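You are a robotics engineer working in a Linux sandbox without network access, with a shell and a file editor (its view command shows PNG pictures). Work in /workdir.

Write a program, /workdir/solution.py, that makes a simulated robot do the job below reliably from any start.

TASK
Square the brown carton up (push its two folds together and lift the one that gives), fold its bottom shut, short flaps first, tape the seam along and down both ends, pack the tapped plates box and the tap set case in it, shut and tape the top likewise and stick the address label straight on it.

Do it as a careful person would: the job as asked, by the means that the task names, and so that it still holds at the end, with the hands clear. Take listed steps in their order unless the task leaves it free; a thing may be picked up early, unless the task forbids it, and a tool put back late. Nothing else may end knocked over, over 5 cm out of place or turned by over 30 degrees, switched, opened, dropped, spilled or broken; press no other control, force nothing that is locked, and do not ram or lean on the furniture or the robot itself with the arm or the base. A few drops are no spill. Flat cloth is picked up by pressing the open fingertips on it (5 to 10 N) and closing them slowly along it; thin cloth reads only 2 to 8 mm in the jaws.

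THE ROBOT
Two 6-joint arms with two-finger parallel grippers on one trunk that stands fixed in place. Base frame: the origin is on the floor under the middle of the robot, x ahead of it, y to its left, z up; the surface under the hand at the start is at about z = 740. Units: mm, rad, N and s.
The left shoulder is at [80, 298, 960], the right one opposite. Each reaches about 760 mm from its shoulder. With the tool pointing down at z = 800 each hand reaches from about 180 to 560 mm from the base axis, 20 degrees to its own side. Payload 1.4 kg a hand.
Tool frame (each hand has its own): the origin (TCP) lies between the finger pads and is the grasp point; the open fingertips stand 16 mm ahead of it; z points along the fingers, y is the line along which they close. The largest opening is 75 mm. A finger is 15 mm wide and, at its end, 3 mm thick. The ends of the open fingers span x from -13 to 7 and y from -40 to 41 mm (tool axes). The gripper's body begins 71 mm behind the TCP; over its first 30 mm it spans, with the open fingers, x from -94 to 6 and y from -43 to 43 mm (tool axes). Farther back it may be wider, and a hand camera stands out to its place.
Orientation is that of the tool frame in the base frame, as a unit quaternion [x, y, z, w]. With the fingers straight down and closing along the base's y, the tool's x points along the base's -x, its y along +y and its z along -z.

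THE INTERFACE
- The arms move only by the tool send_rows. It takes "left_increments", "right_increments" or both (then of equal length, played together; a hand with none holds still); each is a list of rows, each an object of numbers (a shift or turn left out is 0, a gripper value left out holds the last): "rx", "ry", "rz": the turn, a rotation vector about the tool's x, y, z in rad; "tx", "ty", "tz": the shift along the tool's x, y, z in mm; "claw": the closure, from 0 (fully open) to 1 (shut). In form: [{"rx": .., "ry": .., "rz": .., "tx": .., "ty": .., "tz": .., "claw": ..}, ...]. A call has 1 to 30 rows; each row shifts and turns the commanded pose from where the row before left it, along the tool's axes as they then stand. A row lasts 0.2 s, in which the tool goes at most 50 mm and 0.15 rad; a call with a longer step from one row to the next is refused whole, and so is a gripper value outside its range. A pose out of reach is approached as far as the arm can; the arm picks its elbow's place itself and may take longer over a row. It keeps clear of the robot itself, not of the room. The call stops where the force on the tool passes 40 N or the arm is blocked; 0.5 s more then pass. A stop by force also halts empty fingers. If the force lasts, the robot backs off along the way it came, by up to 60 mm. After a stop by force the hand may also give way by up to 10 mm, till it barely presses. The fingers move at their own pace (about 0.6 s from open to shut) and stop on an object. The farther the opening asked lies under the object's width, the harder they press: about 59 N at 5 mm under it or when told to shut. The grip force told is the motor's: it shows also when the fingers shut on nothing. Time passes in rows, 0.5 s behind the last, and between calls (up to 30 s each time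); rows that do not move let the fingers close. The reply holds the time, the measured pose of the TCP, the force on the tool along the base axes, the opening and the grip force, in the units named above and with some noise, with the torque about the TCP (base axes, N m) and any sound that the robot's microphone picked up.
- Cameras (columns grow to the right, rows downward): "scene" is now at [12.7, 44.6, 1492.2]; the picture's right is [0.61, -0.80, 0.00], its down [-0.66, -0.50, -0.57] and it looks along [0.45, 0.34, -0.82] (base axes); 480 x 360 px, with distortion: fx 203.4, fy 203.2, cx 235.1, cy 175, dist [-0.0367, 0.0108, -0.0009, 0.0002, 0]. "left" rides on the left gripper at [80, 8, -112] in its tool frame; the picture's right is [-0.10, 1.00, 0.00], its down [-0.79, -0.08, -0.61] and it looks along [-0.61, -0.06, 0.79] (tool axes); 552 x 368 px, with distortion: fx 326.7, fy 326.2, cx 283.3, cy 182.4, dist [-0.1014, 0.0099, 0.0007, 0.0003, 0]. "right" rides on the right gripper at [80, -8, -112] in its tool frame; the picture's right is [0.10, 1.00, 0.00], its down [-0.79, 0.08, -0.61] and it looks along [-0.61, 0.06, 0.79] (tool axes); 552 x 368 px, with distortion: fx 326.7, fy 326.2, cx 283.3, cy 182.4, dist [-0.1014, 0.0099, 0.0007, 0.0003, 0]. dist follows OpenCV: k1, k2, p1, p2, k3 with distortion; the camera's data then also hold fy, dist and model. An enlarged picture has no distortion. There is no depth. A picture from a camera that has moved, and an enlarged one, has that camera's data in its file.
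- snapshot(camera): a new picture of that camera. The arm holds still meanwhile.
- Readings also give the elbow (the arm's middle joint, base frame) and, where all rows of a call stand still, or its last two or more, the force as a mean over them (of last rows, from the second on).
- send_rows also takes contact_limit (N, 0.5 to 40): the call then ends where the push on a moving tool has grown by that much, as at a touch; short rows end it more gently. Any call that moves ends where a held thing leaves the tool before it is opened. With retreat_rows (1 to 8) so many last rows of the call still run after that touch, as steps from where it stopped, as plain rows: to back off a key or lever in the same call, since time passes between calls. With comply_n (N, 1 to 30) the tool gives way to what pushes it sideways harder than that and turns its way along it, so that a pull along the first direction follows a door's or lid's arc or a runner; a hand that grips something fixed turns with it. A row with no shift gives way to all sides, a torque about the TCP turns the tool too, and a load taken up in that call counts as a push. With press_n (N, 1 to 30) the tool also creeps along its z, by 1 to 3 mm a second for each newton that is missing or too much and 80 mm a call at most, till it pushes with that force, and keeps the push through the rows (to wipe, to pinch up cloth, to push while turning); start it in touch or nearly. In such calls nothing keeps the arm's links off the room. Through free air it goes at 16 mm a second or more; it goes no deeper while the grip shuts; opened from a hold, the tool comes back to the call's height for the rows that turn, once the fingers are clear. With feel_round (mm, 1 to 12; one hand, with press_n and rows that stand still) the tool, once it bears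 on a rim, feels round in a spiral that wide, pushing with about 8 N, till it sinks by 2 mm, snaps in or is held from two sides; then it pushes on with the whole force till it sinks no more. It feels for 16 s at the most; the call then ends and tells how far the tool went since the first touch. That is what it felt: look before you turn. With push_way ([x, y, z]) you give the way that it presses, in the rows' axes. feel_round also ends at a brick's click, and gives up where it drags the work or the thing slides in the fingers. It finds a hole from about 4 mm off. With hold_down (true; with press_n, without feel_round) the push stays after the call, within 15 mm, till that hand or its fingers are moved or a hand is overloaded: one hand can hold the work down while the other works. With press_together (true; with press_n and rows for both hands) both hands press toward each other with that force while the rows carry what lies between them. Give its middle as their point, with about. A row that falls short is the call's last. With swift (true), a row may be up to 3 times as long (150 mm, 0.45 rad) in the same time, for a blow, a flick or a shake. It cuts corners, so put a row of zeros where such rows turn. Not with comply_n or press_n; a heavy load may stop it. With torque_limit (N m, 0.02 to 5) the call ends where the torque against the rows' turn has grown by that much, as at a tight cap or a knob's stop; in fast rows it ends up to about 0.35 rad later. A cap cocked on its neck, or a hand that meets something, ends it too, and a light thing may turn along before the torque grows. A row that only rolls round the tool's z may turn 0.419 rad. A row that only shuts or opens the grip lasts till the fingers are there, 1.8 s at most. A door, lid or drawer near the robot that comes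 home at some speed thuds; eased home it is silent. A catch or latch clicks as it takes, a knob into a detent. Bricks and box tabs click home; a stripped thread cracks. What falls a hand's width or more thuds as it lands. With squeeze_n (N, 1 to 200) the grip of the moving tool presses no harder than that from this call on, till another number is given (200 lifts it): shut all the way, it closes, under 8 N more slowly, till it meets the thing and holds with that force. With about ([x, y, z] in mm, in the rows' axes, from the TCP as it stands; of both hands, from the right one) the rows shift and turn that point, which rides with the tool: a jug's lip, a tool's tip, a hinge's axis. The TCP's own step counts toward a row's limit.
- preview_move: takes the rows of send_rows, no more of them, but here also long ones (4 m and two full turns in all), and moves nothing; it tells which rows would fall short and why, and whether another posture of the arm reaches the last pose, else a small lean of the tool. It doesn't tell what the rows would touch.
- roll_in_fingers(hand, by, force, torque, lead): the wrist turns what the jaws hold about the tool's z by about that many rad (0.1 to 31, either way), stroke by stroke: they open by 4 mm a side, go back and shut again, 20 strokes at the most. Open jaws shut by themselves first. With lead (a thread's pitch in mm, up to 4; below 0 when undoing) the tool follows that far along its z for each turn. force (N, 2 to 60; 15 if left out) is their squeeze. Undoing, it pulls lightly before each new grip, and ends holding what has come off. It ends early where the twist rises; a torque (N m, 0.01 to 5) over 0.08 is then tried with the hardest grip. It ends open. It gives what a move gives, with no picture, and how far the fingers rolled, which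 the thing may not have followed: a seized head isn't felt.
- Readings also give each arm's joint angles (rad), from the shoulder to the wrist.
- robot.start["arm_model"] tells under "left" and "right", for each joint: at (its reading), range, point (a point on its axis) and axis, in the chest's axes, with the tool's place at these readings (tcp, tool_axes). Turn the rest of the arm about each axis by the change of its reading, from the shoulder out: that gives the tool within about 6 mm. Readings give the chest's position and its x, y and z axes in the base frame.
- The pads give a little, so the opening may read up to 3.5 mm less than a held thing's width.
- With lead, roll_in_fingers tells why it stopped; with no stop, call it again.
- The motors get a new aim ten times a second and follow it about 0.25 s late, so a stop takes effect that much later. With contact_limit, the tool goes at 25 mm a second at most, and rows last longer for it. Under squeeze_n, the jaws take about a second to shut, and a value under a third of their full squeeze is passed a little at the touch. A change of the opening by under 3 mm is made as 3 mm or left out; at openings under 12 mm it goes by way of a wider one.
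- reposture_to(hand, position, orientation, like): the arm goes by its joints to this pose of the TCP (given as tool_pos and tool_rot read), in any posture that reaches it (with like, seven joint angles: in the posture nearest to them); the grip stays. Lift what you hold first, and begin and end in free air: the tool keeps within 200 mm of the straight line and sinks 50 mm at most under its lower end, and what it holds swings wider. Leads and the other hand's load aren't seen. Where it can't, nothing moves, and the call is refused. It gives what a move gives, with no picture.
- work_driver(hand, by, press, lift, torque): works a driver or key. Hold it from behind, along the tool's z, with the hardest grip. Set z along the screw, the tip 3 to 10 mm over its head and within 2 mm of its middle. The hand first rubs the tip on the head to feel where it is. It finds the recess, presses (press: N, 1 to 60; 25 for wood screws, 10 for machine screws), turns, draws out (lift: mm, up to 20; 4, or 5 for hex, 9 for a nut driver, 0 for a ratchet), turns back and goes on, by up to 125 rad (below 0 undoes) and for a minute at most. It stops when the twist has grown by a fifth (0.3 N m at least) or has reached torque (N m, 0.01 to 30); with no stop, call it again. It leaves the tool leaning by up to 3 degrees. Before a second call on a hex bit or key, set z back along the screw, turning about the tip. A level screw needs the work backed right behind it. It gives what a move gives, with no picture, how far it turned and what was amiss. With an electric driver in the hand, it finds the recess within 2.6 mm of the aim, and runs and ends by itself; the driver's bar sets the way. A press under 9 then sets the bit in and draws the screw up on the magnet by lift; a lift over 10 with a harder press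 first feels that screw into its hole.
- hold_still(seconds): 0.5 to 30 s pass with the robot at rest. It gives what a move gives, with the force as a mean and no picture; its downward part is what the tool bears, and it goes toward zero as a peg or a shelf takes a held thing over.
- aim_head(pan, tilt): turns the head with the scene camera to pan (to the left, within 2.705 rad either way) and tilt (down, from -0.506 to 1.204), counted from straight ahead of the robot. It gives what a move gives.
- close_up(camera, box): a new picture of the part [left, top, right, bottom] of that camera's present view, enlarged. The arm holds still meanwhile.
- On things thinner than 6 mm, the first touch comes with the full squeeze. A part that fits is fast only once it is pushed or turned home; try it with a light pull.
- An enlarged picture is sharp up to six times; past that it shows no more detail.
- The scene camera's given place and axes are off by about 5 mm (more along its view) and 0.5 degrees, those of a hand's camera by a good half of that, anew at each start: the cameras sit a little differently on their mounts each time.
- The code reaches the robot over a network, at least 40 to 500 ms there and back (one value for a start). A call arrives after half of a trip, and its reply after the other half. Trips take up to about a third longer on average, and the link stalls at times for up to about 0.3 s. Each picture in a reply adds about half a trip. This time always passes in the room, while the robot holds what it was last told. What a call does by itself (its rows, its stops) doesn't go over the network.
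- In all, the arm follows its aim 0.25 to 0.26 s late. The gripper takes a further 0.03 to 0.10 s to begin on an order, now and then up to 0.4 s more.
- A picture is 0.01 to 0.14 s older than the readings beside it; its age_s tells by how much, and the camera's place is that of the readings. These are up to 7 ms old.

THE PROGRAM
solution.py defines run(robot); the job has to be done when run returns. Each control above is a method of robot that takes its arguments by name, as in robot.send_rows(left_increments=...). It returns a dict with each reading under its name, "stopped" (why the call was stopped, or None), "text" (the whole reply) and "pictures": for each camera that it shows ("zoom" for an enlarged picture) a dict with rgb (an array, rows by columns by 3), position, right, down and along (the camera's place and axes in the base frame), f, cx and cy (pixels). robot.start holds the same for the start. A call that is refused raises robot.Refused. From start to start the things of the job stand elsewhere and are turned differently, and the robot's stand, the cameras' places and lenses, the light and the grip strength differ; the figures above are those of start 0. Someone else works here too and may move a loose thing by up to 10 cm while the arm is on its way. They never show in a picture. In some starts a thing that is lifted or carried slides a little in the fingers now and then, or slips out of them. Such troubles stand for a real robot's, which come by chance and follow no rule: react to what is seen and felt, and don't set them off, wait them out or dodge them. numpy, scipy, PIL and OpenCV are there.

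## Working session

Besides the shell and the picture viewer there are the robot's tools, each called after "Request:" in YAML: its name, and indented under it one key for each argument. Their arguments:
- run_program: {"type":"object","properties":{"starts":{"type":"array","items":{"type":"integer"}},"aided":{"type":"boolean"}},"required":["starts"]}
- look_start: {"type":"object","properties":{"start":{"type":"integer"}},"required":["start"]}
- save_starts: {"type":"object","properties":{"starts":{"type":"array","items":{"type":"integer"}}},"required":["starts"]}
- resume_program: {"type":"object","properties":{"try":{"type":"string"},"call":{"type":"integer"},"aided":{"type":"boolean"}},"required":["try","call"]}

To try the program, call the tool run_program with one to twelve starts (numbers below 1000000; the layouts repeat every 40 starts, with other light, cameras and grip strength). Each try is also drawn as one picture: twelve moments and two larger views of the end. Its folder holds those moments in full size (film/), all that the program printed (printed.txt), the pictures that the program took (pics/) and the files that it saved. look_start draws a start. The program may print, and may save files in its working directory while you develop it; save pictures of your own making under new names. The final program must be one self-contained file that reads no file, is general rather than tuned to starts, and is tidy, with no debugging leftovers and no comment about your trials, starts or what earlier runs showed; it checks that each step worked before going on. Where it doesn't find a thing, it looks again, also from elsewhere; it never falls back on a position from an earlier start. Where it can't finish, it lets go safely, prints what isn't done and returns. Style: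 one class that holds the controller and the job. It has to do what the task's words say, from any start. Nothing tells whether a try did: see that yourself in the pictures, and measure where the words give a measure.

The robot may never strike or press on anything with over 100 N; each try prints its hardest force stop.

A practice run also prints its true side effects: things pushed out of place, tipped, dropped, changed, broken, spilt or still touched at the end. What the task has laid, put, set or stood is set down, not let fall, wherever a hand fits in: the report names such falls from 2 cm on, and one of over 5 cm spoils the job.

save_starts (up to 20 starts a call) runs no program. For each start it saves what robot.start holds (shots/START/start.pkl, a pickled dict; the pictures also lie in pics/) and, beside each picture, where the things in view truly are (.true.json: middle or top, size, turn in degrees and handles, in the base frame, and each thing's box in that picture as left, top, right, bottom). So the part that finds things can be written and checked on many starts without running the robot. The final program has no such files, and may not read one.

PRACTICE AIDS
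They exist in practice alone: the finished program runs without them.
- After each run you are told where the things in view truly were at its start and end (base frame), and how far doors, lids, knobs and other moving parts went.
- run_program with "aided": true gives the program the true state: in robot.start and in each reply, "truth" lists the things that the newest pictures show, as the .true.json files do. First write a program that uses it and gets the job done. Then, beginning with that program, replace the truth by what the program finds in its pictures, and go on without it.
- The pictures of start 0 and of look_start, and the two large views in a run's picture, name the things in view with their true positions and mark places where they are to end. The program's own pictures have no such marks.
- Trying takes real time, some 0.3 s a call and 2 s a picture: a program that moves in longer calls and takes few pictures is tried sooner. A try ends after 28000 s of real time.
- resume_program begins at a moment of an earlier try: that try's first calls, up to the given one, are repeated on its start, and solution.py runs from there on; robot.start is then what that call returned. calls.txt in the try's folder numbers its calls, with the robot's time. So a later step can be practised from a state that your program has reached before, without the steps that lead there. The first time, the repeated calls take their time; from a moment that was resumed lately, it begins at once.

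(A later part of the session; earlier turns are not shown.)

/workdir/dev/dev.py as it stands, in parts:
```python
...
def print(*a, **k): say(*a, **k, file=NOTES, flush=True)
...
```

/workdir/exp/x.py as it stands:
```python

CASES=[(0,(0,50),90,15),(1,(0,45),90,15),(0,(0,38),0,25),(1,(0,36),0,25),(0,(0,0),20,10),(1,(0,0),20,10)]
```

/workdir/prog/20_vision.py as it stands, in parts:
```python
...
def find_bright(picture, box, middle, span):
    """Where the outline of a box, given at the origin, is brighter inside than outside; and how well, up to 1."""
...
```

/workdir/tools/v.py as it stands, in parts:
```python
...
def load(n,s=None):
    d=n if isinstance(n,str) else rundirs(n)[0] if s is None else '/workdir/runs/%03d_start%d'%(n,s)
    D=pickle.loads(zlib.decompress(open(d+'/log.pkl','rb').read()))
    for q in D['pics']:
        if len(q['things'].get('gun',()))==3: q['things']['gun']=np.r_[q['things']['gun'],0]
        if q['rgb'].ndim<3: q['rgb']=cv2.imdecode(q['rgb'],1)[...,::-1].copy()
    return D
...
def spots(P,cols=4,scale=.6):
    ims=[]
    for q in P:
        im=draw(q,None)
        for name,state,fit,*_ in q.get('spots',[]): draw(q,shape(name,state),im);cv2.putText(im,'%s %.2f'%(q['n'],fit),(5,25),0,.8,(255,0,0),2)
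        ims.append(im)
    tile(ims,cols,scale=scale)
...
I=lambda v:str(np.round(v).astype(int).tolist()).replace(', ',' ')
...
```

```bash
cd /workdir && sed -n 315,374p prog/10_geometry.py; ./show obstacles; cat dev/dev.py
```

```text
def gun_frame(state):
    """For the gun on the table; its state gives the middle of the tape roll, and goes on with its roll."""
    nose, height = GUN_RESTS[state[ROLL]]
    return on_table(state, height) @ pose(rot=ry(-nose) @ rx(state[ROLL])) @ pose(-TAPE_ROLL)


def on_edge(state):
    return abs(state[ROLL]) == 90


# An item's state goes on with its roll, its pitch and its lift off the table; these are some that a fall may leave.
ITEM_RESTS = [(0, 0, 0), (0, 0, 28), (0, 0, 45), *((roll, 0, 0) for roll in (30, -30, 60, -60, 90)),
              *((0, pitch, 0) for pitch in (20, -20, 40, -40, 90))]


def item_frame(name, state):
    roll, pitch, lift = state[3:]
    rot = ry(pitch) @ rx(roll)
    return on_table(state, lift + abs(rot[2]) @ ITEMS[name] / 2) @ pose(rot=rot)


def leaflet_frame(state):
    """The middle of the sheet, with z out of its face; its state gives the middle of its foot."""
    return on_table(state, 3) @ pose(rot=ry(LEAFLET_LEAN - 90)) @ pose((150, 0, 0))


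def shape(name, state):
    """The part of a thing that is known by its colour."""
    if name == 'carton':
        return carton_solid(state)
    if name == 'gun':
        red = GUN_UNDERSIDE if state[ROLL] else GUN_HANDLE + GUN_HUB
        return placed(gun_frame(state), GUN_HANDLE + GUN_HEAD[1:] if on_edge(state) else red)
    if name == 'label':
        return [(on_table(state, LABEL_LEVEL - TABLE), LABEL / 2)]
    if name == 'leaflet':
        return [(leaflet_frame(state), vec(148.5, 210, 1))]
    return [(item_frame(name, state), ITEMS[name] / 2)]


def bulk(name, state):
    """The room that a thing takes, with its feeder or stand."""
    if name == 'gun':
        return placed(gun_frame(state), GUN_HANDLE + GUN_HEAD)
    if name == 'label':
        return shape(name, state) + [(on_table(state) @ pose((26, 0, 37)), vec(59, 60, 37))]
    if name == 'leaflet':
        return [(leaflet_frame(state) @ pose((0, 0, -40)), vec(150, 210, 41))]
    return shape(name, state)


def frame(name, state):
    return gun_frame(state) if name == 'gun' else shape(name, state)[0][0]


LOADS = {name: balls_of(solid, 30)[:, :3] for name, solid in [
    ('gun', GUN_HANDLE + GUN_HEAD), ('label', [(pose(), LABEL / 2)]),
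    *((name, [(pose(), size / 2)]) for name, size in ITEMS.items())]}
    def obstacles(self, *but):
        return ROBOT + sum((bulk(name, state) for name, state in self.things.items() if name not in but), [])



import base64, pickle, time, traceback, zlib
np.set_printoptions(precision=1, suppress=True, linewidth=200)
VERBOSE, ENDS = 0, []
say, NOTES = print, open('notes.txt', 'w')
def print(*a, **k): say(*a, **k, file=NOTES, flush=True)
KEEP = {}
LOG, TRUTH, SAVED, PICS = [], {}, {}, []


def note_truth(reply):
    for t in reply.get('truth') or []:
        TRUTH[t['name'].replace('brown carton ', '')] = dict(t, n=len(LOG))


class Dev(Packer):
    def call(self, control, **arguments):
        reply = super().call(control, **arguments)
        who = [f.name for f in traceback.extract_stack() if f.name not in ('call', 'play', 'run', '<module>')][-5:]
        LOG.append(dict({k: v for k, v in reply.items() if k != 'pictures'}, control=control, who=who,
                        tool={h: self.tool(h) for h in SIDE}, aim={h: self.aim(h) for h in SIDE}))
        note_truth(reply)
        if control in ('send_rows', 'hold_still'):
            extra = [l for l in reply['text'].split('\n') if not l.startswith(('time_s', 'left_', 'right_', 'chest', 'head p', 'stop', 'heard: rip', 'heard: snap')) and 'joints allow' not in l]
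            if extra or reply['stopped']:
                print('  #%d' % (len(LOG) + OFFSET), who[-3:], (reply['stopped'] or '')[:110], [e[:150] for e in extra])
        return reply

    def picture(self, camera, box=None):
        p = super().picture(camera, box)
        PICS.append(dict(p, camera=camera, n=len(LOG) + OFFSET, things={k: v.copy() for k, v in self.things.items()}, read={h: self.read_pose(h) for h in SIDE}, tool={h: self.tool(h) for h in SIDE}, truth=dict(TRUTH)))
        return p

    def spot(self, name, picture, middle, span, freedom=()):
        state, fit = super().spot(name, picture, middle, span, freedom)
        for q in PICS[::-1]:
            if q['rgb'] is picture['rgb']:
                q.setdefault('spots', []).append((name, state.copy(), fit, middle.copy(), span, freedom));break
        self.last_spot = state, fit
        return state, fit

    def still_there(self, name, camera='scene'):
        before = self.things[name]
        ok = super().still_there(name, camera)
        d = (self.last_spot[0] - before)[:3]
        if VERBOSE or not ok or norm(d) > 5 or self.last_spot[1] < .85: print('  there?', name[:6], camera, ok, d, '%.2f' % self.last_spot[1], 'pic', len(PICS) - 1)
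        return ok

    def checkpoint(self, key):
        SAVED[key] = (len(LOG) + OFFSET, pickle.dumps(dict({k: v for k, v in self.__dict__.items() if k not in ('robot', 'readings')}, truth={k: dict(v, n=-1) for k, v in TRUTH.items()})),
                      {k: v for k, v in self.readings.items() if k not in ('pictures', 'truth', 'arm_model')})


def tflaps(end):
    return [round(TRUTH.get(k + ' ' + end + ' flap', {}).get('now', -99)) for k in ('front', 'back', 'left', 'right')]


def tcarton():
    try:
        fresh = lambda k: TRUTH.get(k, {}).get('n') == len(LOG)
        a, b = ('left wall', 'right wall') if fresh('left wall') and fresh('right wall') else ('brown carton', 'back wall')
        wall = [abs(TRUTH[k]['now'] - 180 * (k[0] == 'b')) for k in ('left wall', 'right wall', 'back wall') if fresh(k)]
        c = TRUTH['brown carton']
        return '%s yaw %.0f tilt %.0f wall %s %s%s' % (np.add(TRUTH[a]['centre'], TRUTH[b]['centre']) / 2, wrapped(c['yaw'] + 90, 180), c['tilt'], wall[:1], ' '.join(str(tflaps(e)) for e in ENDS), ' STALE' * (not (fresh(a) and fresh(b))))
    except KeyError:
        return ''


def run(robot):
    p = Dev.__new__(Dev)
    if RESUME:
        state, readings = pickle.loads(zlib.decompress(base64.b64decode(RESUME)))
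        p.__init__(type('Start', (), {'start': {**readings, **robot.start}}))
        p.__dict__.update(pickle.loads(state), robot=robot)
    else:
        p.__init__(robot)
    if RESUME and p.pan is None: p.pan = 0
    if len(p.things.get('gun', ())) == 3: p.things['gun'] = np.r_[p.things['gun'], 0]
    if p.gun_home is not None and len(p.gun_home) == 3: p.gun_home = np.r_[p.gun_home, 0]
    if RESUME and p.misleading is None: p.misleading, p.edge = p.drawings, 290
    TRUTH.update(p.__dict__.pop('truth', {}))
    note_truth(robot.start)
    t0 = time.process_time()
    try:
        experiment(p)
    except Exception as e:
        say(*['%s:%d' % (f.name, f.lineno) for f in traceback.extract_tb(e.__traceback__)[1:]], repr(e)[:300])
    finally:
        p.checkpoint('end')
        try:
            blind(p)
        except Exception:
            pass
        print('calls', len(LOG), 'pics', len(PICS), 'cpu %.0f' % (time.process_time() - t0))
        for q in PICS:
            q['rgb'] = cv2.imencode('.jpg', np.uint8(q['rgb'][..., ::-1]), [1, 96, cv2.IMWRITE_JPEG_SAMPLING_FACTOR, cv2.IMWRITE_JPEG_SAMPLING_FACTOR_444])[1]
        open('log.pkl', 'wb').write(zlib.compress(pickle.dumps(dict(log=LOG, saved=SAVED, pics=PICS, offset=OFFSET)), 1))


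def tstate(name):
    T = TRUTH
    try:
        if name == 'carton':
            a, b = (vec(*T[k]['centre']) for k in ('brown carton', 'back wall'))
            return vec(*((a + b) / 2)[:2], T['brown carton']['yaw'] + 90)
        if name == 'gun':
            g = T['red tape gun']
            return vec(*(g['handles'][0] + rz(g['yaw']) @ vec(131, 24, 0))[:2], g['yaw'])
        t = T['address label' if name == 'label' else name]
        return vec(*t['centre'][:2], t['yaw'] + 90 * (name == 'label'))
    except KeyError:
        return np.full(3, np.nan)


def errors(p):
    for name in list(p.things)[1:]:
        e = p.things[name][:3] - tstate(name)
        print(name[:6], np.r_[e[:2], wrapped(e[2], 180)], end=' ')
    print()


def blind(p):
    p.picture('scene', [120, 90, 400, 300])
    for h in SIDE:
        if h not in p.held and 1 < p.opening(h) < 5: p.grip(h, 40)
        p.travel(h, fk(h, vec(0.75 * SIDE[h], -0.3, 1.2, -0.3, 0, 0)))
    p.call('aim_head', pan=0, tilt=-0.5); p.picture('scene')


def tlabel():
    t = TRUTH.get('address label')
    return t and '%s yaw %s tilt %s z %s%s' % (t['centre'], t['yaw'], t['tilt'], t['foot_top_z'], ' STALE' * (t['n'] != len(LOG)))


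def troll():
    """Angle of the carton's axis (top to bottom) over the level, from whichever parts are in view."""
    fresh = lambda k: TRUTH.get(k, {}).get('n') == len(LOG)
    for w in ('back', 'left', 'right', 'front'):
        ks = [k for k in (w + ' bottom flap', w + ' wall', w + ' top flap') if fresh(k) and ('wall' in k or abs(TRUTH[k]['now']) < 8)]
        if len(ks) > 1:
            d = np.subtract(TRUTH[ks[0]]['centre'], TRUTH[ks[-1]]['centre'])
            return 'roll %.0f' % bearing((-d[0], d[2]))
```

```bash
cd /workdir && cat prog/40_look.py; sed -n 200,300p prog/20_vision.py
```

```text
    # Looking

    def picture(self, camera, box=None):
        """A new picture, with the camera's true pose and the part that the arms hide."""
        if box:
            shot = self.call('close_up', camera=camera, box=box)['pictures']['zoom']
        else:
            shot = self.call('snapshot', camera=camera)['pictures'][camera]
        given = pose(shot['position'], np.column_stack([shot['right'], shot['down'], shot['along']]))
        picture = {'rgb': np.asarray(shot['rgb']), 'given': given, 'pose': given @ nudge(self.errors[camera + ' camera']),
                   'focus': vec(shot['f'], shot.get('fy', shot['f'])), 'middle': vec(shot['cx'], shot['cy']),
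                   'dist': shot.get('dist', np.zeros(5))}
        if camera == 'scene':
            return dict(picture, hidden=discs(picture, np.vstack([self.balls(hand) for hand in SIDE]), 16))
        picture['pose'] = self.tool(camera) @ inv(self.read_pose(camera)) @ picture['pose']
        hidden = np.zeros(picture['rgb'].shape[:2], np.uint8)
        for finger in np.split(self.balls(camera)[:2 * len(FINGER), :3], 2):
            outline = project(picture, finger[:, None] + 2 * CORNERS).reshape(-1, 2)
            cv2.fillConvexPoly(hidden, cv2.convexHull(np.int32(outline)), 1)
        return dict(picture, hidden=(hidden > 0) | silhouette(picture, placed(self.tool(camera), RAIL)))

    def view(self, points, margin=40):
        """An enlarged picture of the scene camera that holds the points."""
        pixels = project(self.scene, np.reshape(points, (-1, 1, 3)) + CORNERS * (margin, margin, 0)).reshape(-1, 2)
        size = vec(*self.scene['rgb'].shape[1::-1])
        half = size / 2 * np.clip((np.ptp(pixels, axis=0) / size).max(), 1 / 6, 1)
        middle = np.clip((pixels.min(0) + pixels.max(0)) / 2, half, size - half)
        return self.picture('scene', np.r_[middle - half, middle + half].round().astype(int).tolist())

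    def spot(self, name, picture, middle, span, freedom=()):
        """A thing's state from a picture, within a span round the middle, and how well it fits."""
        shows_tape = name == 'gun' and on_edge(middle)  # which has much the colour of the carton
        others = ('carton', 'leaflet') if shows_tape else SOUGHT[name][2]
        alike = sum((bulk(other, self.things[other]) for other in others if other in self.things), [])
        hidden = picture['hidden'] | silhouette(picture, alike)
        if name == 'carton':
            hidden |= discs(picture, self.misleading, 4)
        picture = dict(picture, hidden=hidden)
        solid = shape(name, np.r_[0, 0, 0, middle[3:]])
        if name in ('leaflet', 'label', 'tapped plates box'):
            state, fit = find_bright(picture, solid[0], middle, span)
            return state, fit + 0.25
        mask = colour_mask(picture, name, self.grey)
        if shows_tape:
            mask |= colour_mask(picture, 'carton', self.grey)
        guesses = [np.r_[find_coloured(picture, mask, solid, middle[:3], span), middle[3:]]] + [middle] * int(span[0] < 30)
        return max((fit_outline(picture, mask, lambda state: shape(name, state), guess, np.r_[30, 30, 15, freedom])
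                    for guess in guesses), key=lambda pair: pair[1])

    def overview(self):
        """The whole table, or the side of it that the head is turned to."""
        middle = 1100 * self.pan
        half, far = (280, (700, middle, TABLE)) if self.pan else (510, (760, 0, 1020))
        return self.view([(220, middle - half, TABLE), (220, middle + half, TABLE), far], 10)

    def find(self, name, forms=None, freedom=()):
        """Seeks a thing where it should be, then all over the table and from several turns of the head.
        A lying carton has nearly the outline of a standing one, so its shading decides between those."""
        def closely(states, favour=0):
            picture = self.view(corners(shape(name, states[0])))
            seen = [self.spot(name, picture, state, (20, 20, 10), freedom) for state in states]
            return [(state, fit, fit + favour + (shading_fit(picture, carton_solid(state)) if shaded else 0))
                    for state, fit in seen if fit > 0.7]

        self.stand_clear()
        middle, span, _ = SOUGHT[name]
        forms = forms or [self.things.get(name, middle)[3:]]
        shaded = name == 'carton' and len({rest[0] for rest in forms}) > 1
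        found = closely([np.r_[self.things[name][:3], rest] for rest in forms], 0.05) if name in self.things else []
        for pan, enough in ((0, 0.88 + shaded), (0.35, 0), (-0.3, 0)):
            if any(fit > enough for _, fit, _ in found):
                break
            self.turn_head(pan)
            overview = self.overview()
            for rest in forms:
                seen = [self.spot(name, overview, np.r_[middle[:3] + UP * span * sector, rest], vec(1, 1, 0.25) * span)
                        for sector in (-0.75, -0.25, 0.25, 0.75)]
                for state, _ in sorted(seen, key=lambda pair: -pair[1])[:2]:
                    state[2] = middle[2] + wrapped(state[2] - middle[2], 360 if name == 'gun' else 180)
                    found += closely([state])
        self.turn_head(0)
        if not found:
            raise RuntimeError(f'the {name} is not to be seen')
        self.things[name] = max(found, key=lambda sight: sight[2])[0]
        return self.things[name]

    def still_there(self, name, camera='scene'):
        """Whether a thing is where it was last seen. A hand's camera also sharpens that place."""
        before = self.things[name]
        picture = self.view(corners(shape(name, before))) if camera == 'scene' else self.picture(camera)
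        state, fit = self.spot(name, picture, before, (12, 12, 8))
        if fit < 0.75 or norm((state - before)[:3] * (1, 1, 1.5)) > 10:
            return False
        if camera != 'scene':
            self.things[name] = state
        return True

    def approach(self, name, plan, opening, camera='scene'):
        """Takes hands to the poses that a plan gives for a thing's state, and anew if it is moved meanwhile.
        Where it cannot be told with the hands there, a second clear look at the same place decides."""
        confirmed = False
        for _ in range(4):
            state = self.things[name]
            for hand, T in plan(state).items():
                self.travel(hand, eased(hand, T), opening)
            if self.still_there(name, camera) or confirmed:
                return self.things[name]
            confirmed = norm((self.find(name) - state)[:3]) < 5
        raise RuntimeError(f'the {name} does not stay where it is seen')

    def turn_head(self, pan):
        if pan != self.pan:
            self.call('aim_head', pan=pan, tilt=0.95)
            self.pan, self.scene = pan, self.picture('scene')

    def survey(self):
        def brown(part, plane):
            pixels = np.argwhere(colour_mask(overview, 'carton', self.grey) & part)[:, ::-1]
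            return np.pad(on_plane(overview, pixels, plane), ((0, 0), (0, 1)))

        self.turn_head(0)
        self.stand_clear()
        overview = self.overview()
        self.grey, self.edge = table_colour(overview), table_edge(overview)
        leaflet = shape('leaflet', self.find('leaflet'))
        self.misleading = brown(silhouette(overview, leaflet), leaflet[0][0])
        for name in list(SOUGHT)[1:]:
            self.find(name)
        table = [(pose((self.edge + 1005, 0, TABLE)), vec(1000, 2000, 0))] + carton_solid(self.things['carton'])
        self.misleading = np.r_[self.misleading, brown(~silhouette(overview, table, 4), pose(UP * TABLE))]

    def outlooks(self, hand, plane, count):
        """Poses from which a hand's camera sees the middle of a plane, each unlike the others."""
        solid, poses = self.obstacles() + TABLE_TOP, []
        for _ in range(1000):
            eye = self.random.uniform((200, -100, 880), (560, 420, 1160)) * (1, SIDE[hand], 1)
            sight = unit(plane[:3, 3] - eye)
            T = tip_pose(eye, axes(sight, AHEAD) @ rz(self.random.uniform(0, 360)) @ ry(24), CAMERA)
            if (sight @ plane[:3, 2] < -0.55 and 150 < norm(plane[:3, 3] - eye) < 480 and self.slack(hand, T) > 10
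                    and gap(self.balls(hand, T, 75), solid) > 55):
                poses.append(T)
        if len(poses) <= count:
            return poses
        joints = np.array([ik(hand, T) for T in poses]) * (2, 2, 2, 1.5, 1.5, 0.7)
        chosen = [np.argmax(norm(joints - joints.mean(0)))]
        while len(chosen) < count:
            chosen.append(np.argmax(cdist(joints, joints[chosen]).min(1)))
        return [poses[k] for k in chosen]

    def views_from(self, hand, T, sheets):
        """What a hand's camera sees of the printed sheets from a pose."""
        self.travel(hand, T, 75)
        self.wait(0.5)
        picture, read = self.picture(hand), self.read_pose(hand)
        rounds = ((3, 36), (1.5, 8), (1, 5)) if len(sheets) == 1 else ((1.2, 16), (0.8, 5))
        seen = {name: pixels for name, sheet in sheets.items() if (pixels := sighting(sheet, picture, rounds))}
        return [{'hand': hand, 'joints': ik(hand, read), 'seen': seen,
                 'picture': dict(picture, pose=inv(read) @ picture['given'])}] if seen else []

    def calibrate(self):
        """Finds the errors of the arms and the cameras' mounts from printed things that all the cameras see."""
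        self.survey()
        sheets, views = {}, []
        for tour in ({'leaflet': 7}, {'label': 4, 'tap set case': 4}):
            for name in tour:
                B, half = shape(name, self.things[name])[0]
                sheets[name] = self.view(corners([(B, half)]), 15), B @ pose(UP * half[2]), half - 8
            for hand in SIDE:
                poses = [T for name, count in tour.items() for T in self.outlooks(hand, sheets[name][1], count)]
                for T in sorted(poses, key=lambda T: ik(hand, T)[5]):
                    views += self.views_from(hand, T, sheets)
                self.stand_clear(hand)
            self.errors = adjustment(sheets, views)
            self.survey()
    pairs = np.reshape(pairs, (-1, 2, 2))
    if len(pairs) > 8:
        pairs = pairs[cv2.findHomography(pairs[:, 0], pairs[:, 1], cv2.RANSAC, 2)[1].ravel() > 0]
    points = at(plane, np.pad(corner + pairs * pitch, ((0, 0), (0, 0), (0, 1))))
    return points[:, 0], project(picture, points[:, 1])


def sighting(sheet, picture, rounds):
    """Pixels of a printed sheet (picture, plane, half sizes), and the same in a hand's picture."""
    reference, plane, half = sheet

    def moved(change):
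        return dict(picture, pose=picture['pose'] @ nudge(change))

    for pitch, reach in rounds:
        points, pixels = matches(reference, picture, plane, half, pitch, reach)
        if len(points) < 5:
            return None
        picture = moved(least_squares(lambda change: np.r_[(project(moved(change), points) - pixels).ravel(),
                                                           change / 3], np.zeros(6)).x)
    return project(reference, points), pixels


def fingertips(pictures):
    """Pixels of the open fingers' tips, from pictures of one hand that have their pose in its frame."""
    steady = np.percentile([picture['rgb'].mean(-1) for picture in pictures], 70, axis=0)
    tips = []
    for x, y in project(pictures[0], OPEN_TIPS).astype(int) - 25:
        window = steady[y:y + 60, x:x + 50]
        rows, columns = np.nonzero(binary_opening(window < (np.percentile(window, 3) + np.median(window)) / 2))
        tips.append((x + columns[rows < rows.min() + 3].mean(), y + rows.min() - 0.5))
    return np.array(tips)


# How far things usually are from where they are read: six joints, or a shift and a turn.
USUAL_ERRORS = {'scene camera': (5, 5, 8, 0.5, 0.5, 0.5), 'leaflet': (0, 0, 20, 5, 5, 0),
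                **{hand + ' base': (4, 4, 4, 1, 1, 0) for hand in SIDE},
                **{hand + ' joints': (1, 1, 1, 3, 3, 3) for hand in SIDE},
                **{hand + ' camera': (2, 2, 3, 0.3, 0.3, 0.3) for hand in SIDE}}
PLAY = np.radians([0.05, 0.05, 0.05, 0.2, 0.2, 0.35])


def stand(hand, errors):
    return pose(base(hand)) @ nudge(errors[hand + ' base']) @ pose(-base(hand))


def true_tool(hand, q, errors):
    """The pose of the tool at the motors' readings q."""
    return stand(hand, errors) @ fk(hand, q + np.radians(errors[hand + ' joints']) - sag(hand, q))


def adjustment(sheets, views):
    """The errors of the arms and of the cameras' mounts under which all views of the sheets agree."""
    pictures = {hand: [view['picture'] for view in views if view['hand'] == hand] for hand in SIDE}
    if min(map(len, pictures.values())) < 3:
        raise RuntimeError("the hands' cameras do not see the leaflet")
    tips = {hand: fingertips(pictures[hand]) for hand in SIDE}

    def errors_of(shares):
        return dict(zip(USUAL_ERRORS, shares.reshape(-1, 6) * list(USUAL_ERRORS.values())))

    def miss(view, errors, played=0):
        hand, picture = view['hand'], view['picture']
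        camera = true_tool(hand, view['joints'] + played, errors) @ picture['pose'] @ nudge(errors[hand + ' camera'])
        misses = []
        for name, (there, here) in view['seen'].items():
            reference, plane, _ = sheets[name]
            points = on_plane(dict(reference, pose=reference['given'] @ nudge(errors['scene camera'])), there,
                              plane @ nudge(errors.get(name, np.zeros(6))))
            misses.append((project(dict(picture, pose=camera), points) - here) * 9 / np.sqrt(len(here) + 30))
        return np.concatenate(misses, None)

    def misfit(shares):
        errors = errors_of(shares)
        misses = [project(dict(first, pose=first['pose'] @ nudge(errors[hand + ' camera'])), OPEN_TIPS) - tips[hand]
                  for hand, (first, *_) in pictures.items()]
        for view, effect in zip(views, effects):
            whole = miss(view, errors)
            played = np.linalg.solve(effect @ effect.T + np.eye(6), effect @ whole)
            misses += [whole - played @ effect, played]
        misses = np.concatenate(misses, None)
        return np.r_[misses / (1 + misses ** 2) ** 0.25, shares]

    shares = np.zeros(6 * len(USUAL_ERRORS))
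    for _ in range(2):
        guess = errors_of(shares)
        effects = [[miss(view, guess, step) for step in np.diag(PLAY)] - miss(view, guess) for view in views]
        fit = least_squares(misfit, shares, ftol=1e-2)
        shares = fit.x
    if fit.cost > 40 * len(views):
        raise RuntimeError('the cameras do not agree')
    return errors_of(shares)


# Where each thing is sought (middle and span of x, y and yaw), and the things that look like it.
SOUGHT = {'leaflet': (vec(610, -50, 0), (130, 250, 14), ()),
          'label': (vec(560, 150, 0), (210, 300, 70), ('leaflet',)),
          'gun': (vec(480, -270, 100, 0), (240, 270, 180), ()),
          'carton': (np.r_[420, -70, 15, form(90, 88)], (170, 220, 85), ('gun',)),
          'tap set case': (vec(450, 200, 0, 0, 0, 0), (230, 500, 90), ('label',)),
          'tapped plates box': (vec(450, 200, 0, 0, 0, 0), (230, 500, 90), ('leaflet', 'label', 'tap set case'))}
```

```bash
cd /workdir && sed -n 1,185p prog/20_vision.py
```

```text
# Pictures

def project(picture, points):
    local = at(inv(picture['pose']), points)
    xy = local[..., :2] / np.maximum(local[..., 2:], 1)
    r2 = np.minimum((xy ** 2).sum(-1, keepdims=True), 2.5)
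    k1, k2, p1, p2 = picture['dist'][:4]
    bent = xy * (1 + r2 * (k1 + r2 * k2) + 2 * xy @ [[p2], [p1]]) + r2 * vec(p2, p1)
    return picture['middle'] + picture['focus'] * bent


def on_plane(picture, pixels, plane):
    """Where the rays through pixels of an enlarged picture meet the x-y plane of a pose."""
    xy = (np.asarray(pixels) - picture['middle']) / picture['focus']
    rot, origin = picture['pose'][:3, :3], picture['pose'][:3, 3]
    rays = xy @ rot[:, :2].T + rot[:, 2]
    return origin + rays * ((plane[:3, 3] - origin) @ plane[:3, 2] / (rays @ plane[:3, 2]))[..., None]


def sample(image, pixels, outside=np.nan):
    return map_coordinates(image, [pixels[..., 1], pixels[..., 0]], order=1, cval=outside)


def silhouette(picture, solid, margin=0):
    mask = np.zeros(picture['rgb'].shape[:2], np.uint8)
    for B, half in solid:
        pixels = np.clip(project(picture, at(B, CORNERS * (half + margin))), -9999, 9999)
        cv2.fillConvexPoly(mask, cv2.convexHull(np.int32(pixels.round())), 1)
    return mask > 0


def border(mask):
    return mask & ~binary_erosion(mask)


def discs(picture, balls, margin):
    mask = np.zeros(picture['rgb'].shape[:2], np.uint8)
    radii = (balls[:, 3] + margin) * picture['focus'][0] / np.maximum(at(inv(picture['pose']), balls[:, :3])[:, 2], 200)
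    for middle, radius in zip(project(picture, balls[:, :3]).astype(int).tolist(), radii):
        cv2.circle(mask, middle, int(radius), 1, -1)
    return mask > 0


def table_colour(picture):
    """The colour that grey has in this light."""
    pixels = picture['rgb'][silhouette(picture, [(pose((520, 50, TABLE)), vec(220, 520, 1))])] + 1.0
    return pixels[np.argsort(pixels[:, 0] / pixels[:, 2])][len(pixels) // 10:len(pixels) // 2].mean(0)


def table_edge(picture):
    """The x of the table's near edge, where it turns dark along a line; or of the picture's end, if it is nearer."""
    grid = np.stack(np.meshgrid(np.arange(200, 420, 2), np.arange(-440, 500, 20), TABLE), -1)[:, :, 0]
    light = sample(np.log(picture['rgb'][..., 2] + 15.0), project(picture, grid))
    steps = np.percentile(np.nan_to_num(light[:, 4:] - light[:, :-4]), 70, axis=0)
    return grid[0, :-4, 0][steps > 0.38].max(initial=200)


def channels(picture, grey):
    return np.log(cv2.GaussianBlur(picture['rgb'] / grey, (0, 0), 0.7) + 0.15).transpose(2, 0, 1)


def colour_mask(picture, name, grey):
    red, green, blue = channels(picture, grey)
    mask = {'carton': (red - blue > 0.34) & (red - green > 0.13) & (red - green < 0.65), 'gun': red - green > 0.65,
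            'tap set case': blue - red > 0.22}[name]
    return binary_opening(binary_fill_holes(mask & ~picture['hidden']), iterations=2)


def tape_shows(picture, grey, points, across):
    """Whether all the points are of a deeper orange than the card on both sides of them."""
    red, green, _ = channels(picture, grey)
    tape, card = (np.median([sample(red - green, project(picture, points + across * side)) for side in sides], 0)
                  for sides in ((-12, -6, 0, 6, 12), (-52, -46, -40, 40, 46, 52)))
    return np.all(tape - card > 0.045)


def spread(points, states):
    """Points of a thing at the origin, carried to each of many states."""
    x, y, yaw = states.T.reshape(3, -1, *[1] * (points.ndim - 1))
    flat = (points[..., 0] + 1j * points[..., 1]) * np.exp(1j * np.radians(yaw)) + x + 1j * y
    return np.stack(np.broadcast_arrays(flat.real, flat.imag, points[..., 2]), -1)


def search(score, middle, span, step, radius):
    """The x, y and yaw within a span round the middle that score best, from coarse to fine; and that score."""
    scale = vec(1, 1, np.degrees(1 / radius))
    ranges = [np.linspace(m - s, m + s, 1 + int(np.ceil(2 * s / d))) for m, s, d in zip(middle, span, step * scale)]
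    states = np.stack(np.meshgrid(*ranges), -1).reshape(-1, 3)
    while True:
        scores = np.concatenate([score(states[first:first + 4000], step) for first in range(0, len(states), 4000)])
        states = states[np.argsort(-scores)[:30]]
        if step < 0.6:
            return states[0], scores.max()
        step /= 2
        states = (states[:, None] + np.array(list(np.ndindex(3, 3, 3))) * step * scale - step * scale).reshape(-1, 3)
        states = np.unique(states.round(3), axis=0)


def find_bright(picture, box, middle, span):
    """Where the outline of a box, given at the origin, is brighter inside than outside; and how well, up to 1."""
    B, half = box
    image = np.where(picture['hidden'], np.nan, cv2.GaussianBlur(np.log(picture['rgb'].mean(-1) + 15), (0, 0), 0.8))
    normals = np.array([AHEAD, LEFT, -AHEAD, -LEFT])[:, None]
    pixel = norm(vec(*middle[:2], TABLE) - picture['pose'][:3, 3]) / picture['focus'][0]

    def score(states, step):
        rim = normals + np.roll(normals, 1, 0) * np.linspace(-0.85, 0.85, 4 if step > 8 else 12)[:, None]
        contrast, band = 0, max(0.8 * step, pixel, half.max() / 35)
        for level in (UP, -UP)[:1 + int(half[2] > 5)]:
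            inner, outer = (spread(at(B, (rim + level) * half + normals * side * band), states) for side in (-1, 1))
            seen = level[2] > 0 or ((outer - inner) * (picture['pose'][:3, 3] - inner)).sum(-1) > 0
            contrast += seen * (sample(image, project(picture, inner)) - sample(image, project(picture, outer)))
        sides = np.nan_to_num(contrast / (abs(contrast) + 0.08), nan=0.2).mean(-1)
        return 0.7 * sides.mean(-1) + 0.3 * sides.min(-1)

    return search(score, middle, span, 11, norm(half))


def shading_fit(picture, plates):
    """How much of the light and shade on a carton its plates explain, up to 1."""
    rows, columns = np.argwhere(silhouette(picture, plates) & ~picture['hidden'])[::7].T
    if len(rows) < 50:
        return 0
    depths = [np.where(silhouette(picture, [(B, half)])[rows, columns],
                       norm(on_plane(picture, np.c_[columns, rows], B @ pose(rot=ry(90))) - picture['pose'][:3, 3]), np.inf)
              for B, half in plates]
    plate, light = np.argmin(depths, 0), np.log(picture['rgb'][rows, columns].mean(1) + 20)
    means = np.bincount(plate, light) / np.maximum(np.bincount(plate), 1)
    return 1 - (light - means[plate]).var() / light.var()


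def find_coloured(picture, mask, solid, middle, span):
    """About where a solid, given at the origin, lies within a mask."""
    points = balls_of(solid, 25)[:, :3]
    points = np.random.default_rng(0).permutation(points)[:120]
    image = cv2.GaussianBlur(np.where(picture['hidden'], 0.3, mask), (0, 0), 2)

    def score(states, step):
        return sample(image, project(picture, spread(points, states)), 0.3).mean(-1)

    return search(score, middle, span, 20, norm(points[:, :2]).max())[0]


def fit_outline(picture, mask, solid_of, state, freedom):
    """The state near a given one whose solid has the mask's outline; and how well they agree, up to 1."""
    pixel = norm(vec(*state[:2], TABLE) - picture['pose'][:3, 3]) / picture['focus'][0]
    unseen = np.pad(binary_dilation(picture['hidden'], iterations=2)[2:-2, 2:-2], 2, constant_values=True)
    outside = distance_transform_edt(~(mask | unseen))
    rim = np.argwhere(border(mask) & ~unseen & silhouette(picture, solid_of(state), 35))[:, ::-1]
    rim = rim[::1 + len(rim) // 300]
    free = np.flatnonzero(freedom)
    shares = np.linspace(0, 1, 4)[:, None, None, None]

    def changed(change):
        return state + np.bincount(free, change * freedom[free], len(state))

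    def misfit(change):
        pixels = project(picture, corners(solid_of(changed(change))))
        depths = []
        for box in pixels:
            hull = box[cv2.convexHull(np.float32(box), returnPoints=False)[:, 0]]
            normals = (np.roll(hull, -1, 0) - hull)[:, ::-1] * (1, -1)
            depths.append(((rim @ normals.T - (hull * normals).sum(1)) / (norm(normals) + 1e-9)).max(1))
        edges = pixels[:, EDGES[:, 0]] * shares + pixels[:, EDGES[:, 1]] * (1 - shares)
        beyond = np.maximum(sample(outside, edges, 0).ravel() - 0.5, 0)
        return np.r_[(np.min(depths, 0) + 0.5) * pixel, 0.5 * beyond * pixel, 3 * change]

    change = np.zeros(len(free))
    for loss in ('soft_l1', 'cauchy'):
        change = least_squares(misfit, change, loss=loss, f_scale=2, xtol=1e-3, ftol=1e-4, max_nfev=25).x
    solid = solid_of(changed(change))
    model = silhouette(picture, solid) & ~unseen
    spilt = mask & silhouette(picture, solid, 35) & ~binary_fill_holes(silhouette(picture, solid, 2)) & ~unseen
    outline = border(binary_fill_holes(silhouette(picture, solid))) & ~unseen
    met = (distance_transform_edt(~border(mask))[outline] * pixel < 4).sum() / max(outline.sum(), 20)
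    return changed(change), (met + (model & mask).sum() / max((model | spilt).sum(), 50)) / 2


def matches(reference, picture, plane, half, pitch, reach):
    """Points of a printed plane as the reference shows them, and their pixels in another picture."""
    patch, border = 12, 12 + reach
    corner = -half[:2] - (border + patch) * pitch
    grid = np.stack(np.meshgrid(*[np.arange(c, -c, pitch) for c in corner], 0), -1)[:, :, 0]
```

```bash
cd /workdir && cat tools/v.py; grep -n "ITEMS\b" prog/10_geometry.py prog/15_poses.py
```

```text
import sys,json,pickle,glob,os,zlib,time
exec(compile(''.join(open(f).read() for f in sorted(glob.glob('/workdir/prog/*.py'))),'/tmp/prog.py','exec'))
open('/tmp/prog.py','w').write(''.join(open(f).read() for f in sorted(glob.glob('/workdir/prog/*.py'))))
np.set_printoptions(precision=1,suppress=True,linewidth=200)
def rundirs(n): return sorted(glob.glob('/workdir/runs/%03d_*'%n),key=lambda d:int(d.split('start')[1]))
def load(n,s=None):
    d=n if isinstance(n,str) else rundirs(n)[0] if s is None else '/workdir/runs/%03d_start%d'%(n,s)
    D=pickle.loads(zlib.decompress(open(d+'/log.pkl','rb').read()))
    for q in D['pics']:
        if len(q['things'].get('gun',()))==3: q['things']['gun']=np.r_[q['things']['gun'],0]
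        if q['rgb'].ndim<3: q['rgb']=cv2.imdecode(q['rgb'],1)[...,::-1].copy()
    return D
def tile(ims,cols,out='/workdir/view/a.png',scale=1):
    ims=[i['rgb'] if isinstance(i,dict) else i for i in ims]
    ims=[np.uint8(i*255) if i.dtype==bool else np.uint8(np.clip(i,0,255)) for i in ims]
    H=max(i.shape[0] for i in ims);W=max(i.shape[1] for i in ims)
    M=np.zeros((((len(ims)+cols-1)//cols)*H,cols*W,3),np.uint8)
    for k,i in enumerate(ims): M[k//cols*H:k//cols*H+i.shape[0],k%cols*W:k%cols*W+i.shape[1]]=i if i.ndim==3 else i[...,None]
    cv2.imwrite(out,cv2.resize(M[:,:,::-1],None,fx=scale,fy=scale,interpolation=cv2.INTER_AREA if scale<1 else cv2.INTER_CUBIC))
def draw(p,solid,im=None,col=(0,255,255),hid=True):
    im=p['rgb'].copy() if im is None else im
    if hid: cv2.drawContours(im,cv2.findContours(np.uint8(p['hidden']),cv2.RETR_LIST,cv2.CHAIN_APPROX_NONE)[0],-1,(255,0,255),1)
    for c in (corners(solid) if solid else []): cv2.polylines(im,[cv2.convexHull(np.int32(np.clip(project(p,c),-9999,9999)*16))],True,col,1,cv2.LINE_AA,4)
    return im
def packer(D,key='end'):
    n,state,readings=D['saved'][key];p=Packer(type('S',(),{'start':readings}));p.__dict__.update(pickle.loads(state));return p
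def layout(s):
    T={}
    for f in glob.glob('/workdir/shots/%d/pics/*.true.json'%s):
        for t in json.load(open(f))['things']: T[t['name'].replace('brown carton ','')]=t
    return T
def rect(p,F,hx,hy,s=3,grid=10):
    U,V=np.meshgrid(np.arange(-hx,hx,1/s),np.arange(hy,-hy,-1/s));uv=project(p,at(F,np.stack([U,V,0*U],-1))).astype(np.float32)
    im=cv2.remap(p['rgb'],uv[...,0],uv[...,1],cv2.INTER_CUBIC)
    if grid:
        g=im.copy();g[(hy%grid)*s::grid*s]=g[:,(hx%grid)*s::grid*s]=(0,255,255);g[hy*s]=g[:,hx*s]=(255,0,0);im=cv2.addWeighted(im,.7,g,.3,0)
    return im
def spots(P,cols=4,scale=.6):
    ims=[]
    for q in P:
        im=draw(q,None)
        for name,state,fit,*_ in q.get('spots',[]): draw(q,shape(name,state),im);cv2.putText(im,'%s %.2f'%(q['n'],fit),(5,25),0,.8,(255,0,0),2)
        ims.append(im)
    tile(ims,cols,scale=scale)
def trace(D,who,hands=(L,R),F=np.eye(4),most=14,skip=0):
    n=0
    for i,l in enumerate(D['log']):
        if who in l['who'] and l['control'] in('send_rows','hold_still'):
            n+=1
            if n<=skip: continue
            if n>most+skip: break
            print(i+1+D['offset'],l['who'][-1],*['%s %s d%s F%s o%.0f'%(h[0],at(inv(F)@l['tool'][h],TIP),(at(l['aim'][h],TIP)-at(l['tool'][h],TIP))@F[:3,:3],(vec(*l[h+'_wrist_force'])@F[:3,:3]).round(),l[h+'_opening']) for h in hands])
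def tc(l):
    T={t['name'].replace('brown carton ',''):t for t in l.get('truth') or []}
    w=[abs(T[k]['now']-180*(k[0]=='b')) for k in ('left wall','right wall','back wall') if k in T]
    for a,b in (('left wall','right wall'),('brown carton','back wall')):
        if a in T and b in T: return '%s y%s t%s w%s'%(np.add(T[a]['centre'],T[b]['centre'])/2,'brown carton' in T and wrapped(T['brown carton']['yaw']+90,180),T.get('brown carton',{}).get('tilt'),np.round(w[:1],1))
    return 'w%s'%w[:1]
def trace(D,who,hands=(L,R),F=np.eye(4),most=14,skip=0,since=0):
    n=0
    for i,l in enumerate(D['log']):
        if who in l['who'] and l['control'] in('send_rows','hold_still') and i+1+D['offset']>=since:
            n+=1
            if n<=skip: continue
            if n>most+skip: break
            I=lambda v:str(np.round(v).astype(int).tolist()).replace(', ',' ')
            print(i+1+D['offset'],l['who'][-1],*['%s%s d%s F%s o%.0f'%(h[0],I(at(inv(F)@l['tool'][h],TIP)),I((at(l['aim'][h],TIP)-at(l['tool'][h],TIP))@F[:3,:3]),I(vec(*l[h+'_wrist_force'])@F[:3,:3]),l[h+'_opening']) for h in hands],tc(l))
def taping(D,since=0,most=16):
    n=0;st=None
    for i,l in enumerate(D['log']):
        k=i+1+D['offset']
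        if k<since or 'roll' not in l['who']: continue
        if st is None: st=[q for q in D['pics'] if q['n']<k][-1]['things']['carton'];F=lid(st);print(st[:3])
        G=l['tool'][R]@inv(TAPING_GRIP);A=l['aim'][R]@inv(TAPING_GRIP);I=lambda v:str(np.round(v).astype(int).tolist()).replace(', ',' ')
        T={t['name']:t for t in l.get('truth') or []};g=T.get('red tape gun')
        print(k,'roller',I(at(inv(F),G[:3,3])),'d',I((A-G)[:3,3]@F[:3,:3]),'F',I(vec(*l['right_wrist_force'])@F[:3,:3]),'handle err',g and I((g['handles'][0]-at(G,(-235,33,0)))@F[:3,:3]),l.get('heard') or '',tc(l)[:22])
        n+=1
        if n>=most: break
def lifting(D,most=12):
    for n in [i+1+D['offset'] for i,l in enumerate(D['log']) if 'lift_fold' in l['who'] and 'lift_fold' not in D['log'][i-1]['who']]:
        st=[q for q in D['pics'] if q['n']<n][-1]['things']['carton'];F=on_table(st);o=[]
        for l in D['log'][n-2-D['offset']:][:most+2]:
            if o and 'lift_fold' not in l['who']: break
            o.append('z%.1f F%.0f %s'%(at(inv(F)@l['tool'][R],TIP)[2],norm(vec(*l['right_wrist_force'])),tc(l).split(' ')[-1]))
        print(n,' | '.join(o))
def with_edge(D):
    p=packer(D);n=D['saved'][1][0]
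    if p.misleading is not None: return p
    o=[q for q in D['pics'] if q['n']<=n and D['log'][q['n']-1]['who'][-5:-3]==['survey','overview']][-1];p.edge=table_edge(o)
    table=[(pose((p.edge + 1005, 0, TABLE)), vec(1000, 2000, 0))] + carton_solid(packer(D,1).things['carton'])
    p.misleading=np.r_[p.drawings,np.pad(on_plane(o,np.argwhere(colour_mask(o,'carton',p.grey)&~silhouette(o,table,4))[:,::-1],pose(UP*TABLE)),((0,0),(0,1)))];return p
I=lambda v:str(np.round(v).astype(int).tolist()).replace(', ',' ')
def folds(D,who='crease_short',most=40):
    n=0
    for i,l in enumerate(D['log']):
        if who in l['who'] and l['control'] in('send_rows','hold_still') and ('fold' in l['who'] or l['who'][-2]==who):
            T={t['name'].replace('brown carton ',''):t for t in l.get('truth') or []};M=rz(57);F=pose((405,-35,TABLE),M)
            print(i+1+D['offset'],l['who'][-3][:4],*['%s%s d%s'%(h[0],I(at(inv(F)@l['tool'][h],TIP)),I((at(D['log'][min(i+1,len(D['log'])-1)]['aim'][h],TIP)-at(l['tool'][h],TIP))@M)) for h in SIDE],[round(t['now']) for k,t in T.items() if 'flap' in k and t['now']>3],tc(l)[:20]);n+=1
            if n>=most: break
prog/10_geometry.py:251:ITEMS = {'tap set case': vec(125, 50, 28), 'tapped plates box': vec(100, 52, 45)}
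prog/10_geometry.py:335:    return on_table(state, lift + abs(rot[2]) @ ITEMS[name] / 2) @ pose(rot=rot)
prog/10_geometry.py:354:    return [(item_frame(name, state), ITEMS[name] / 2)]
prog/10_geometry.py:374:    *((name, [(pose(), size / 2)]) for name, size in ITEMS.items())]}
prog/15_poses.py:6:GRIP_WIDTH = {'gun': 22, **{name: size[1] for name, size in ITEMS.items()}}
prog/15_poses.py:11:    height = ITEMS[name][2]
prog/15_poses.py:18:    (across, lean), (_, half_width, half_height) = PACKED[name], ITEMS[name] / 2
```

```bash
cd /workdir && python3 - <<'E'
import re
f='prog/40_look.py';s=open(f).read()
s=s.replace("""            state, fit = find_bright(picture, solid[0], middle, span)
            return state, fit + 0.25""","""            state, fit = find_bright(picture, solid[0], middle, span)
            return np.r_[state, middle[3:]], fit + 0.25""")
open(f,'w').write(s)
E
./build -r 103_start113 9 exp/d21.py exp/x.py
```

```text
resume 103_start113 478
```

Request:
resume_program:
  try: "103_start113"
  call: 478
  aided: true

```text
start 113: the program ran to its end; ended at 1208 s after 314 calls; force stops 0; side effects: none; picture: runs/105_start113/film.png
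truly, at the start (base frame, mm): brown carton middle [453.0, -34.0, 742.0], turned -93.0 degrees; tapped plates box middle [282.0, 164.0, 762.0], turned -86.0 degrees; brown carton inside top [413.0, -33.0, 813.0], turned -93.0 degrees; tap set case middle [470.0, 175.0, 754.0], turned 17.0 degrees; address label middle [544.0, 307.0, 815.0], turned -60.0 degrees; brown carton front bottom flap middle [372.0, -31.0, 742.0], turned to 0.0 degrees (shut 90.0, open 0.0); brown carton left bottom flap middle [377.0, -1.0, 748.0], turned to 0.0 degrees (shut 90.0, open 0.0); brown carton back bottom flap middle [365.0, -170.0, 751.0], turned to 0.0 degrees (shut 90.0, open 0.0); brown carton left wall middle [454.0, -4.0, 748.0], turned to 2.0 degrees (shut 90.0, open 0.0); label feeder middle [567.0, 320.0, 777.0], turned -60.0 degrees; brown carton back wall middle [447.0, -174.0, 751.0], turned to 178.0 degrees (shut 90.0, open 0.0); brown carton left top flap middle [532.0, -8.0, 748.0], turned to 0.0 degrees (shut 90.0, open 0.0); brown carton front top flap middle [534.0, -38.0, 742.0], turned to 0.0 degrees (shut 90.0, open 0.0); brown carton back top flap middle [528.0, -178.0, 751.0], turned to 0.0 degrees (shut 90.0, open 0.0); leaflet middle [667.0, -8.0, 873.0], turned -92.0 degrees; thick washer middle [103.0, 501.0, 774.0], turned 0.0 degrees
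truly, at the end (base frame, mm): brown carton middle [431.0, 32.0, 787.0], turned -32.0 degrees; tapped plates box middle [352.0, 454.0, 778.0], turned 90.0 degrees; brown carton inside top [393.0, -29.0, 748.0], turned -32.0 degrees; tap set case middle [355.0, 516.0, 754.0], turned 0.0 degrees; address label middle [544.0, 307.0, 815.0], turned -60.0 degrees
truly, parts that move: brown carton front bottom flap turns from 90 (shut) to 0 (open) degrees: 0 at the start, 0 to 90.2 on the way, 90.2 at the end; brown carton left bottom flap turns from 90 (shut) to 0 (open) degrees: 0 at the start, 0 to 89.9 on the way, 89.9 at the end; brown carton back bottom flap turns from 90 (shut) to 0 (open) degrees: 0 at the start, 0 to 0 on the way, 0 at the end; brown carton left wall turns from 90 (shut) to 0 (open) degrees: 2 at the start, 2 to 87.3 on the way, 87.3 at the end; brown carton back wall turns from 90 (shut) to 0 (open) degrees: 178 at the start, 178 to 178 on the way, 178 at the end; brown carton left top flap turns from 90 (shut) to 0 (open) degrees: 0 at the start, 0 to 1.4 on the way, 1.4 at the end; brown carton front top flap turns from 90 (shut) to 0 (open) degrees: 0 at the start, 0 to 1.1 on the way, 1.1 at the end; brown carton back top flap turns from 90 (shut) to 0 (open) degrees: 0 at the start, 0 to 0 on the way, -0 at the end
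tap se [374 456 779] y90 t25 -> [366 564 754] y90 t0 seen [370 560 -90] drags 2 calls 110 cpu 27 #498
tapped [352 454 778] y90 t20 -> [352 454 778] y90 t20 seen [430 -25 -31] drags 0 calls 31 cpu 16 #644
tap se [355 516 754] y0 t0 FAIL the tap set case is not to be seen #691 find:1134
tapped [352 454 778] y90 t20 FAIL the tap set case is not to be seen #721 find:1134
tap se [355 516 754] y0 t0 FAIL the tap set case is not to be seen #747 find:1134
tapped [352 454 778] y90 t20 FAIL the tap set case is not to be seen #777 find:1134
```

```bash
cd /workdir && cat > /tmp/a.py <<'E'
exec(open('tools/v.py').read())
D=load(105)
P=[q for q in D['pics'] if 644<=q['n']<=675]
for q in P:
    print(q['n'],[(I(s[1]),round(s[2],2)) for s in q.get('spots',[])][:3])
best=[q for q in P if len(q.get('spots',[]))==1]
best=sorted(best,key=lambda q:-q['spots'][0][2])[:8]
spots(best,4,.6)
E
python3 /tmp/a.py
```

```text
645 [('[422 -18 -35 0 0 0]', np.float64(0.83)), ('[421 -17 -33 0 0 0]', np.float64(0.84)), ('[478 -210 55 0 0 0]', np.float64(0.65))]
646 [('[432 -25 -32 0 0 0]', np.float64(0.86))]
647 [('[431 -25 -32 0 0 0]', np.float64(0.87))]
648 [('[224 -253 -59 0 0 28]', np.float64(0.65))]
649 [('[410 -20 -34 0 0 28]', np.float64(0.73))]
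650 [('[401 14 -32 0 0 45]', np.float64(0.75))]
651 [('[401 14 -32 0 0 45]', np.float64(0.75))]
652 [('[417 -18 -34 30 0 0]', np.float64(0.65))]
653 [('[236 -257 -59 30 0 0]', np.float64(0.62))]
654 [('[423 -34 -45 -30 0 0]', np.float64(0.67))]
655 [('[479 -14 41 -30 0 0]', np.float64(0.64))]
656 [('[216 -143 -90 60 0 0]', np.float64(0.64))]
657 [('[426 8 -31 60 0 0]', np.float64(0.71))]
658 [('[221 -153 -108 -60 0 0]', np.float64(0.44))]
659 [('[475 -212 46 -60 0 0]', np.float64(0.59))]
660 [('[212 -281 89 90 0 0]', np.float64(0.56))]
661 [('[260 48 -90 90 0 0]', np.float64(0.57))]
662 [('[413 -18 -28 0 20 0]', np.float64(0.78))]
663 [('[230 -262 -59 0 20 0]', np.float64(0.64))]
664 [('[421 -23 -38 0 -20 0]', np.float64(0.76))]
665 [('[421 -23 -38 0 -20 0]', np.float64(0.75))]
666 [('[238 25 -72 0 40 0]', np.float64(0.62))]
667 [('[236 33 17 0 40 0]', np.float64(0.56))]
668 [('[406 -25 -36 0 -40 0]', np.float64(0.68))]
669 [('[417 -29 -34 0 -40 0]', np.float64(0.67))]
670 [('[221 -236 -77 0 90 0]', np.float64(0.69))]
671 [('[214 -28 0 0 90 0]', np.float64(0.59))]
672 [('[431 -25 -32 0 0 0]', np.float64(0.87))]
673 [('[421 -17 -35 0 0 0]', np.float64(0.83)), ('[421 -17 -34 0 0 0]', np.float64(0.84)), ('[479 -210 55 0 0 0]', np.float64(0.66))]
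674 [('[431 -25 -32 0 0 0]', np.float64(0.86))]
675 [('[422 -19 -32 0 0 0]', np.float64(0.84))]
```

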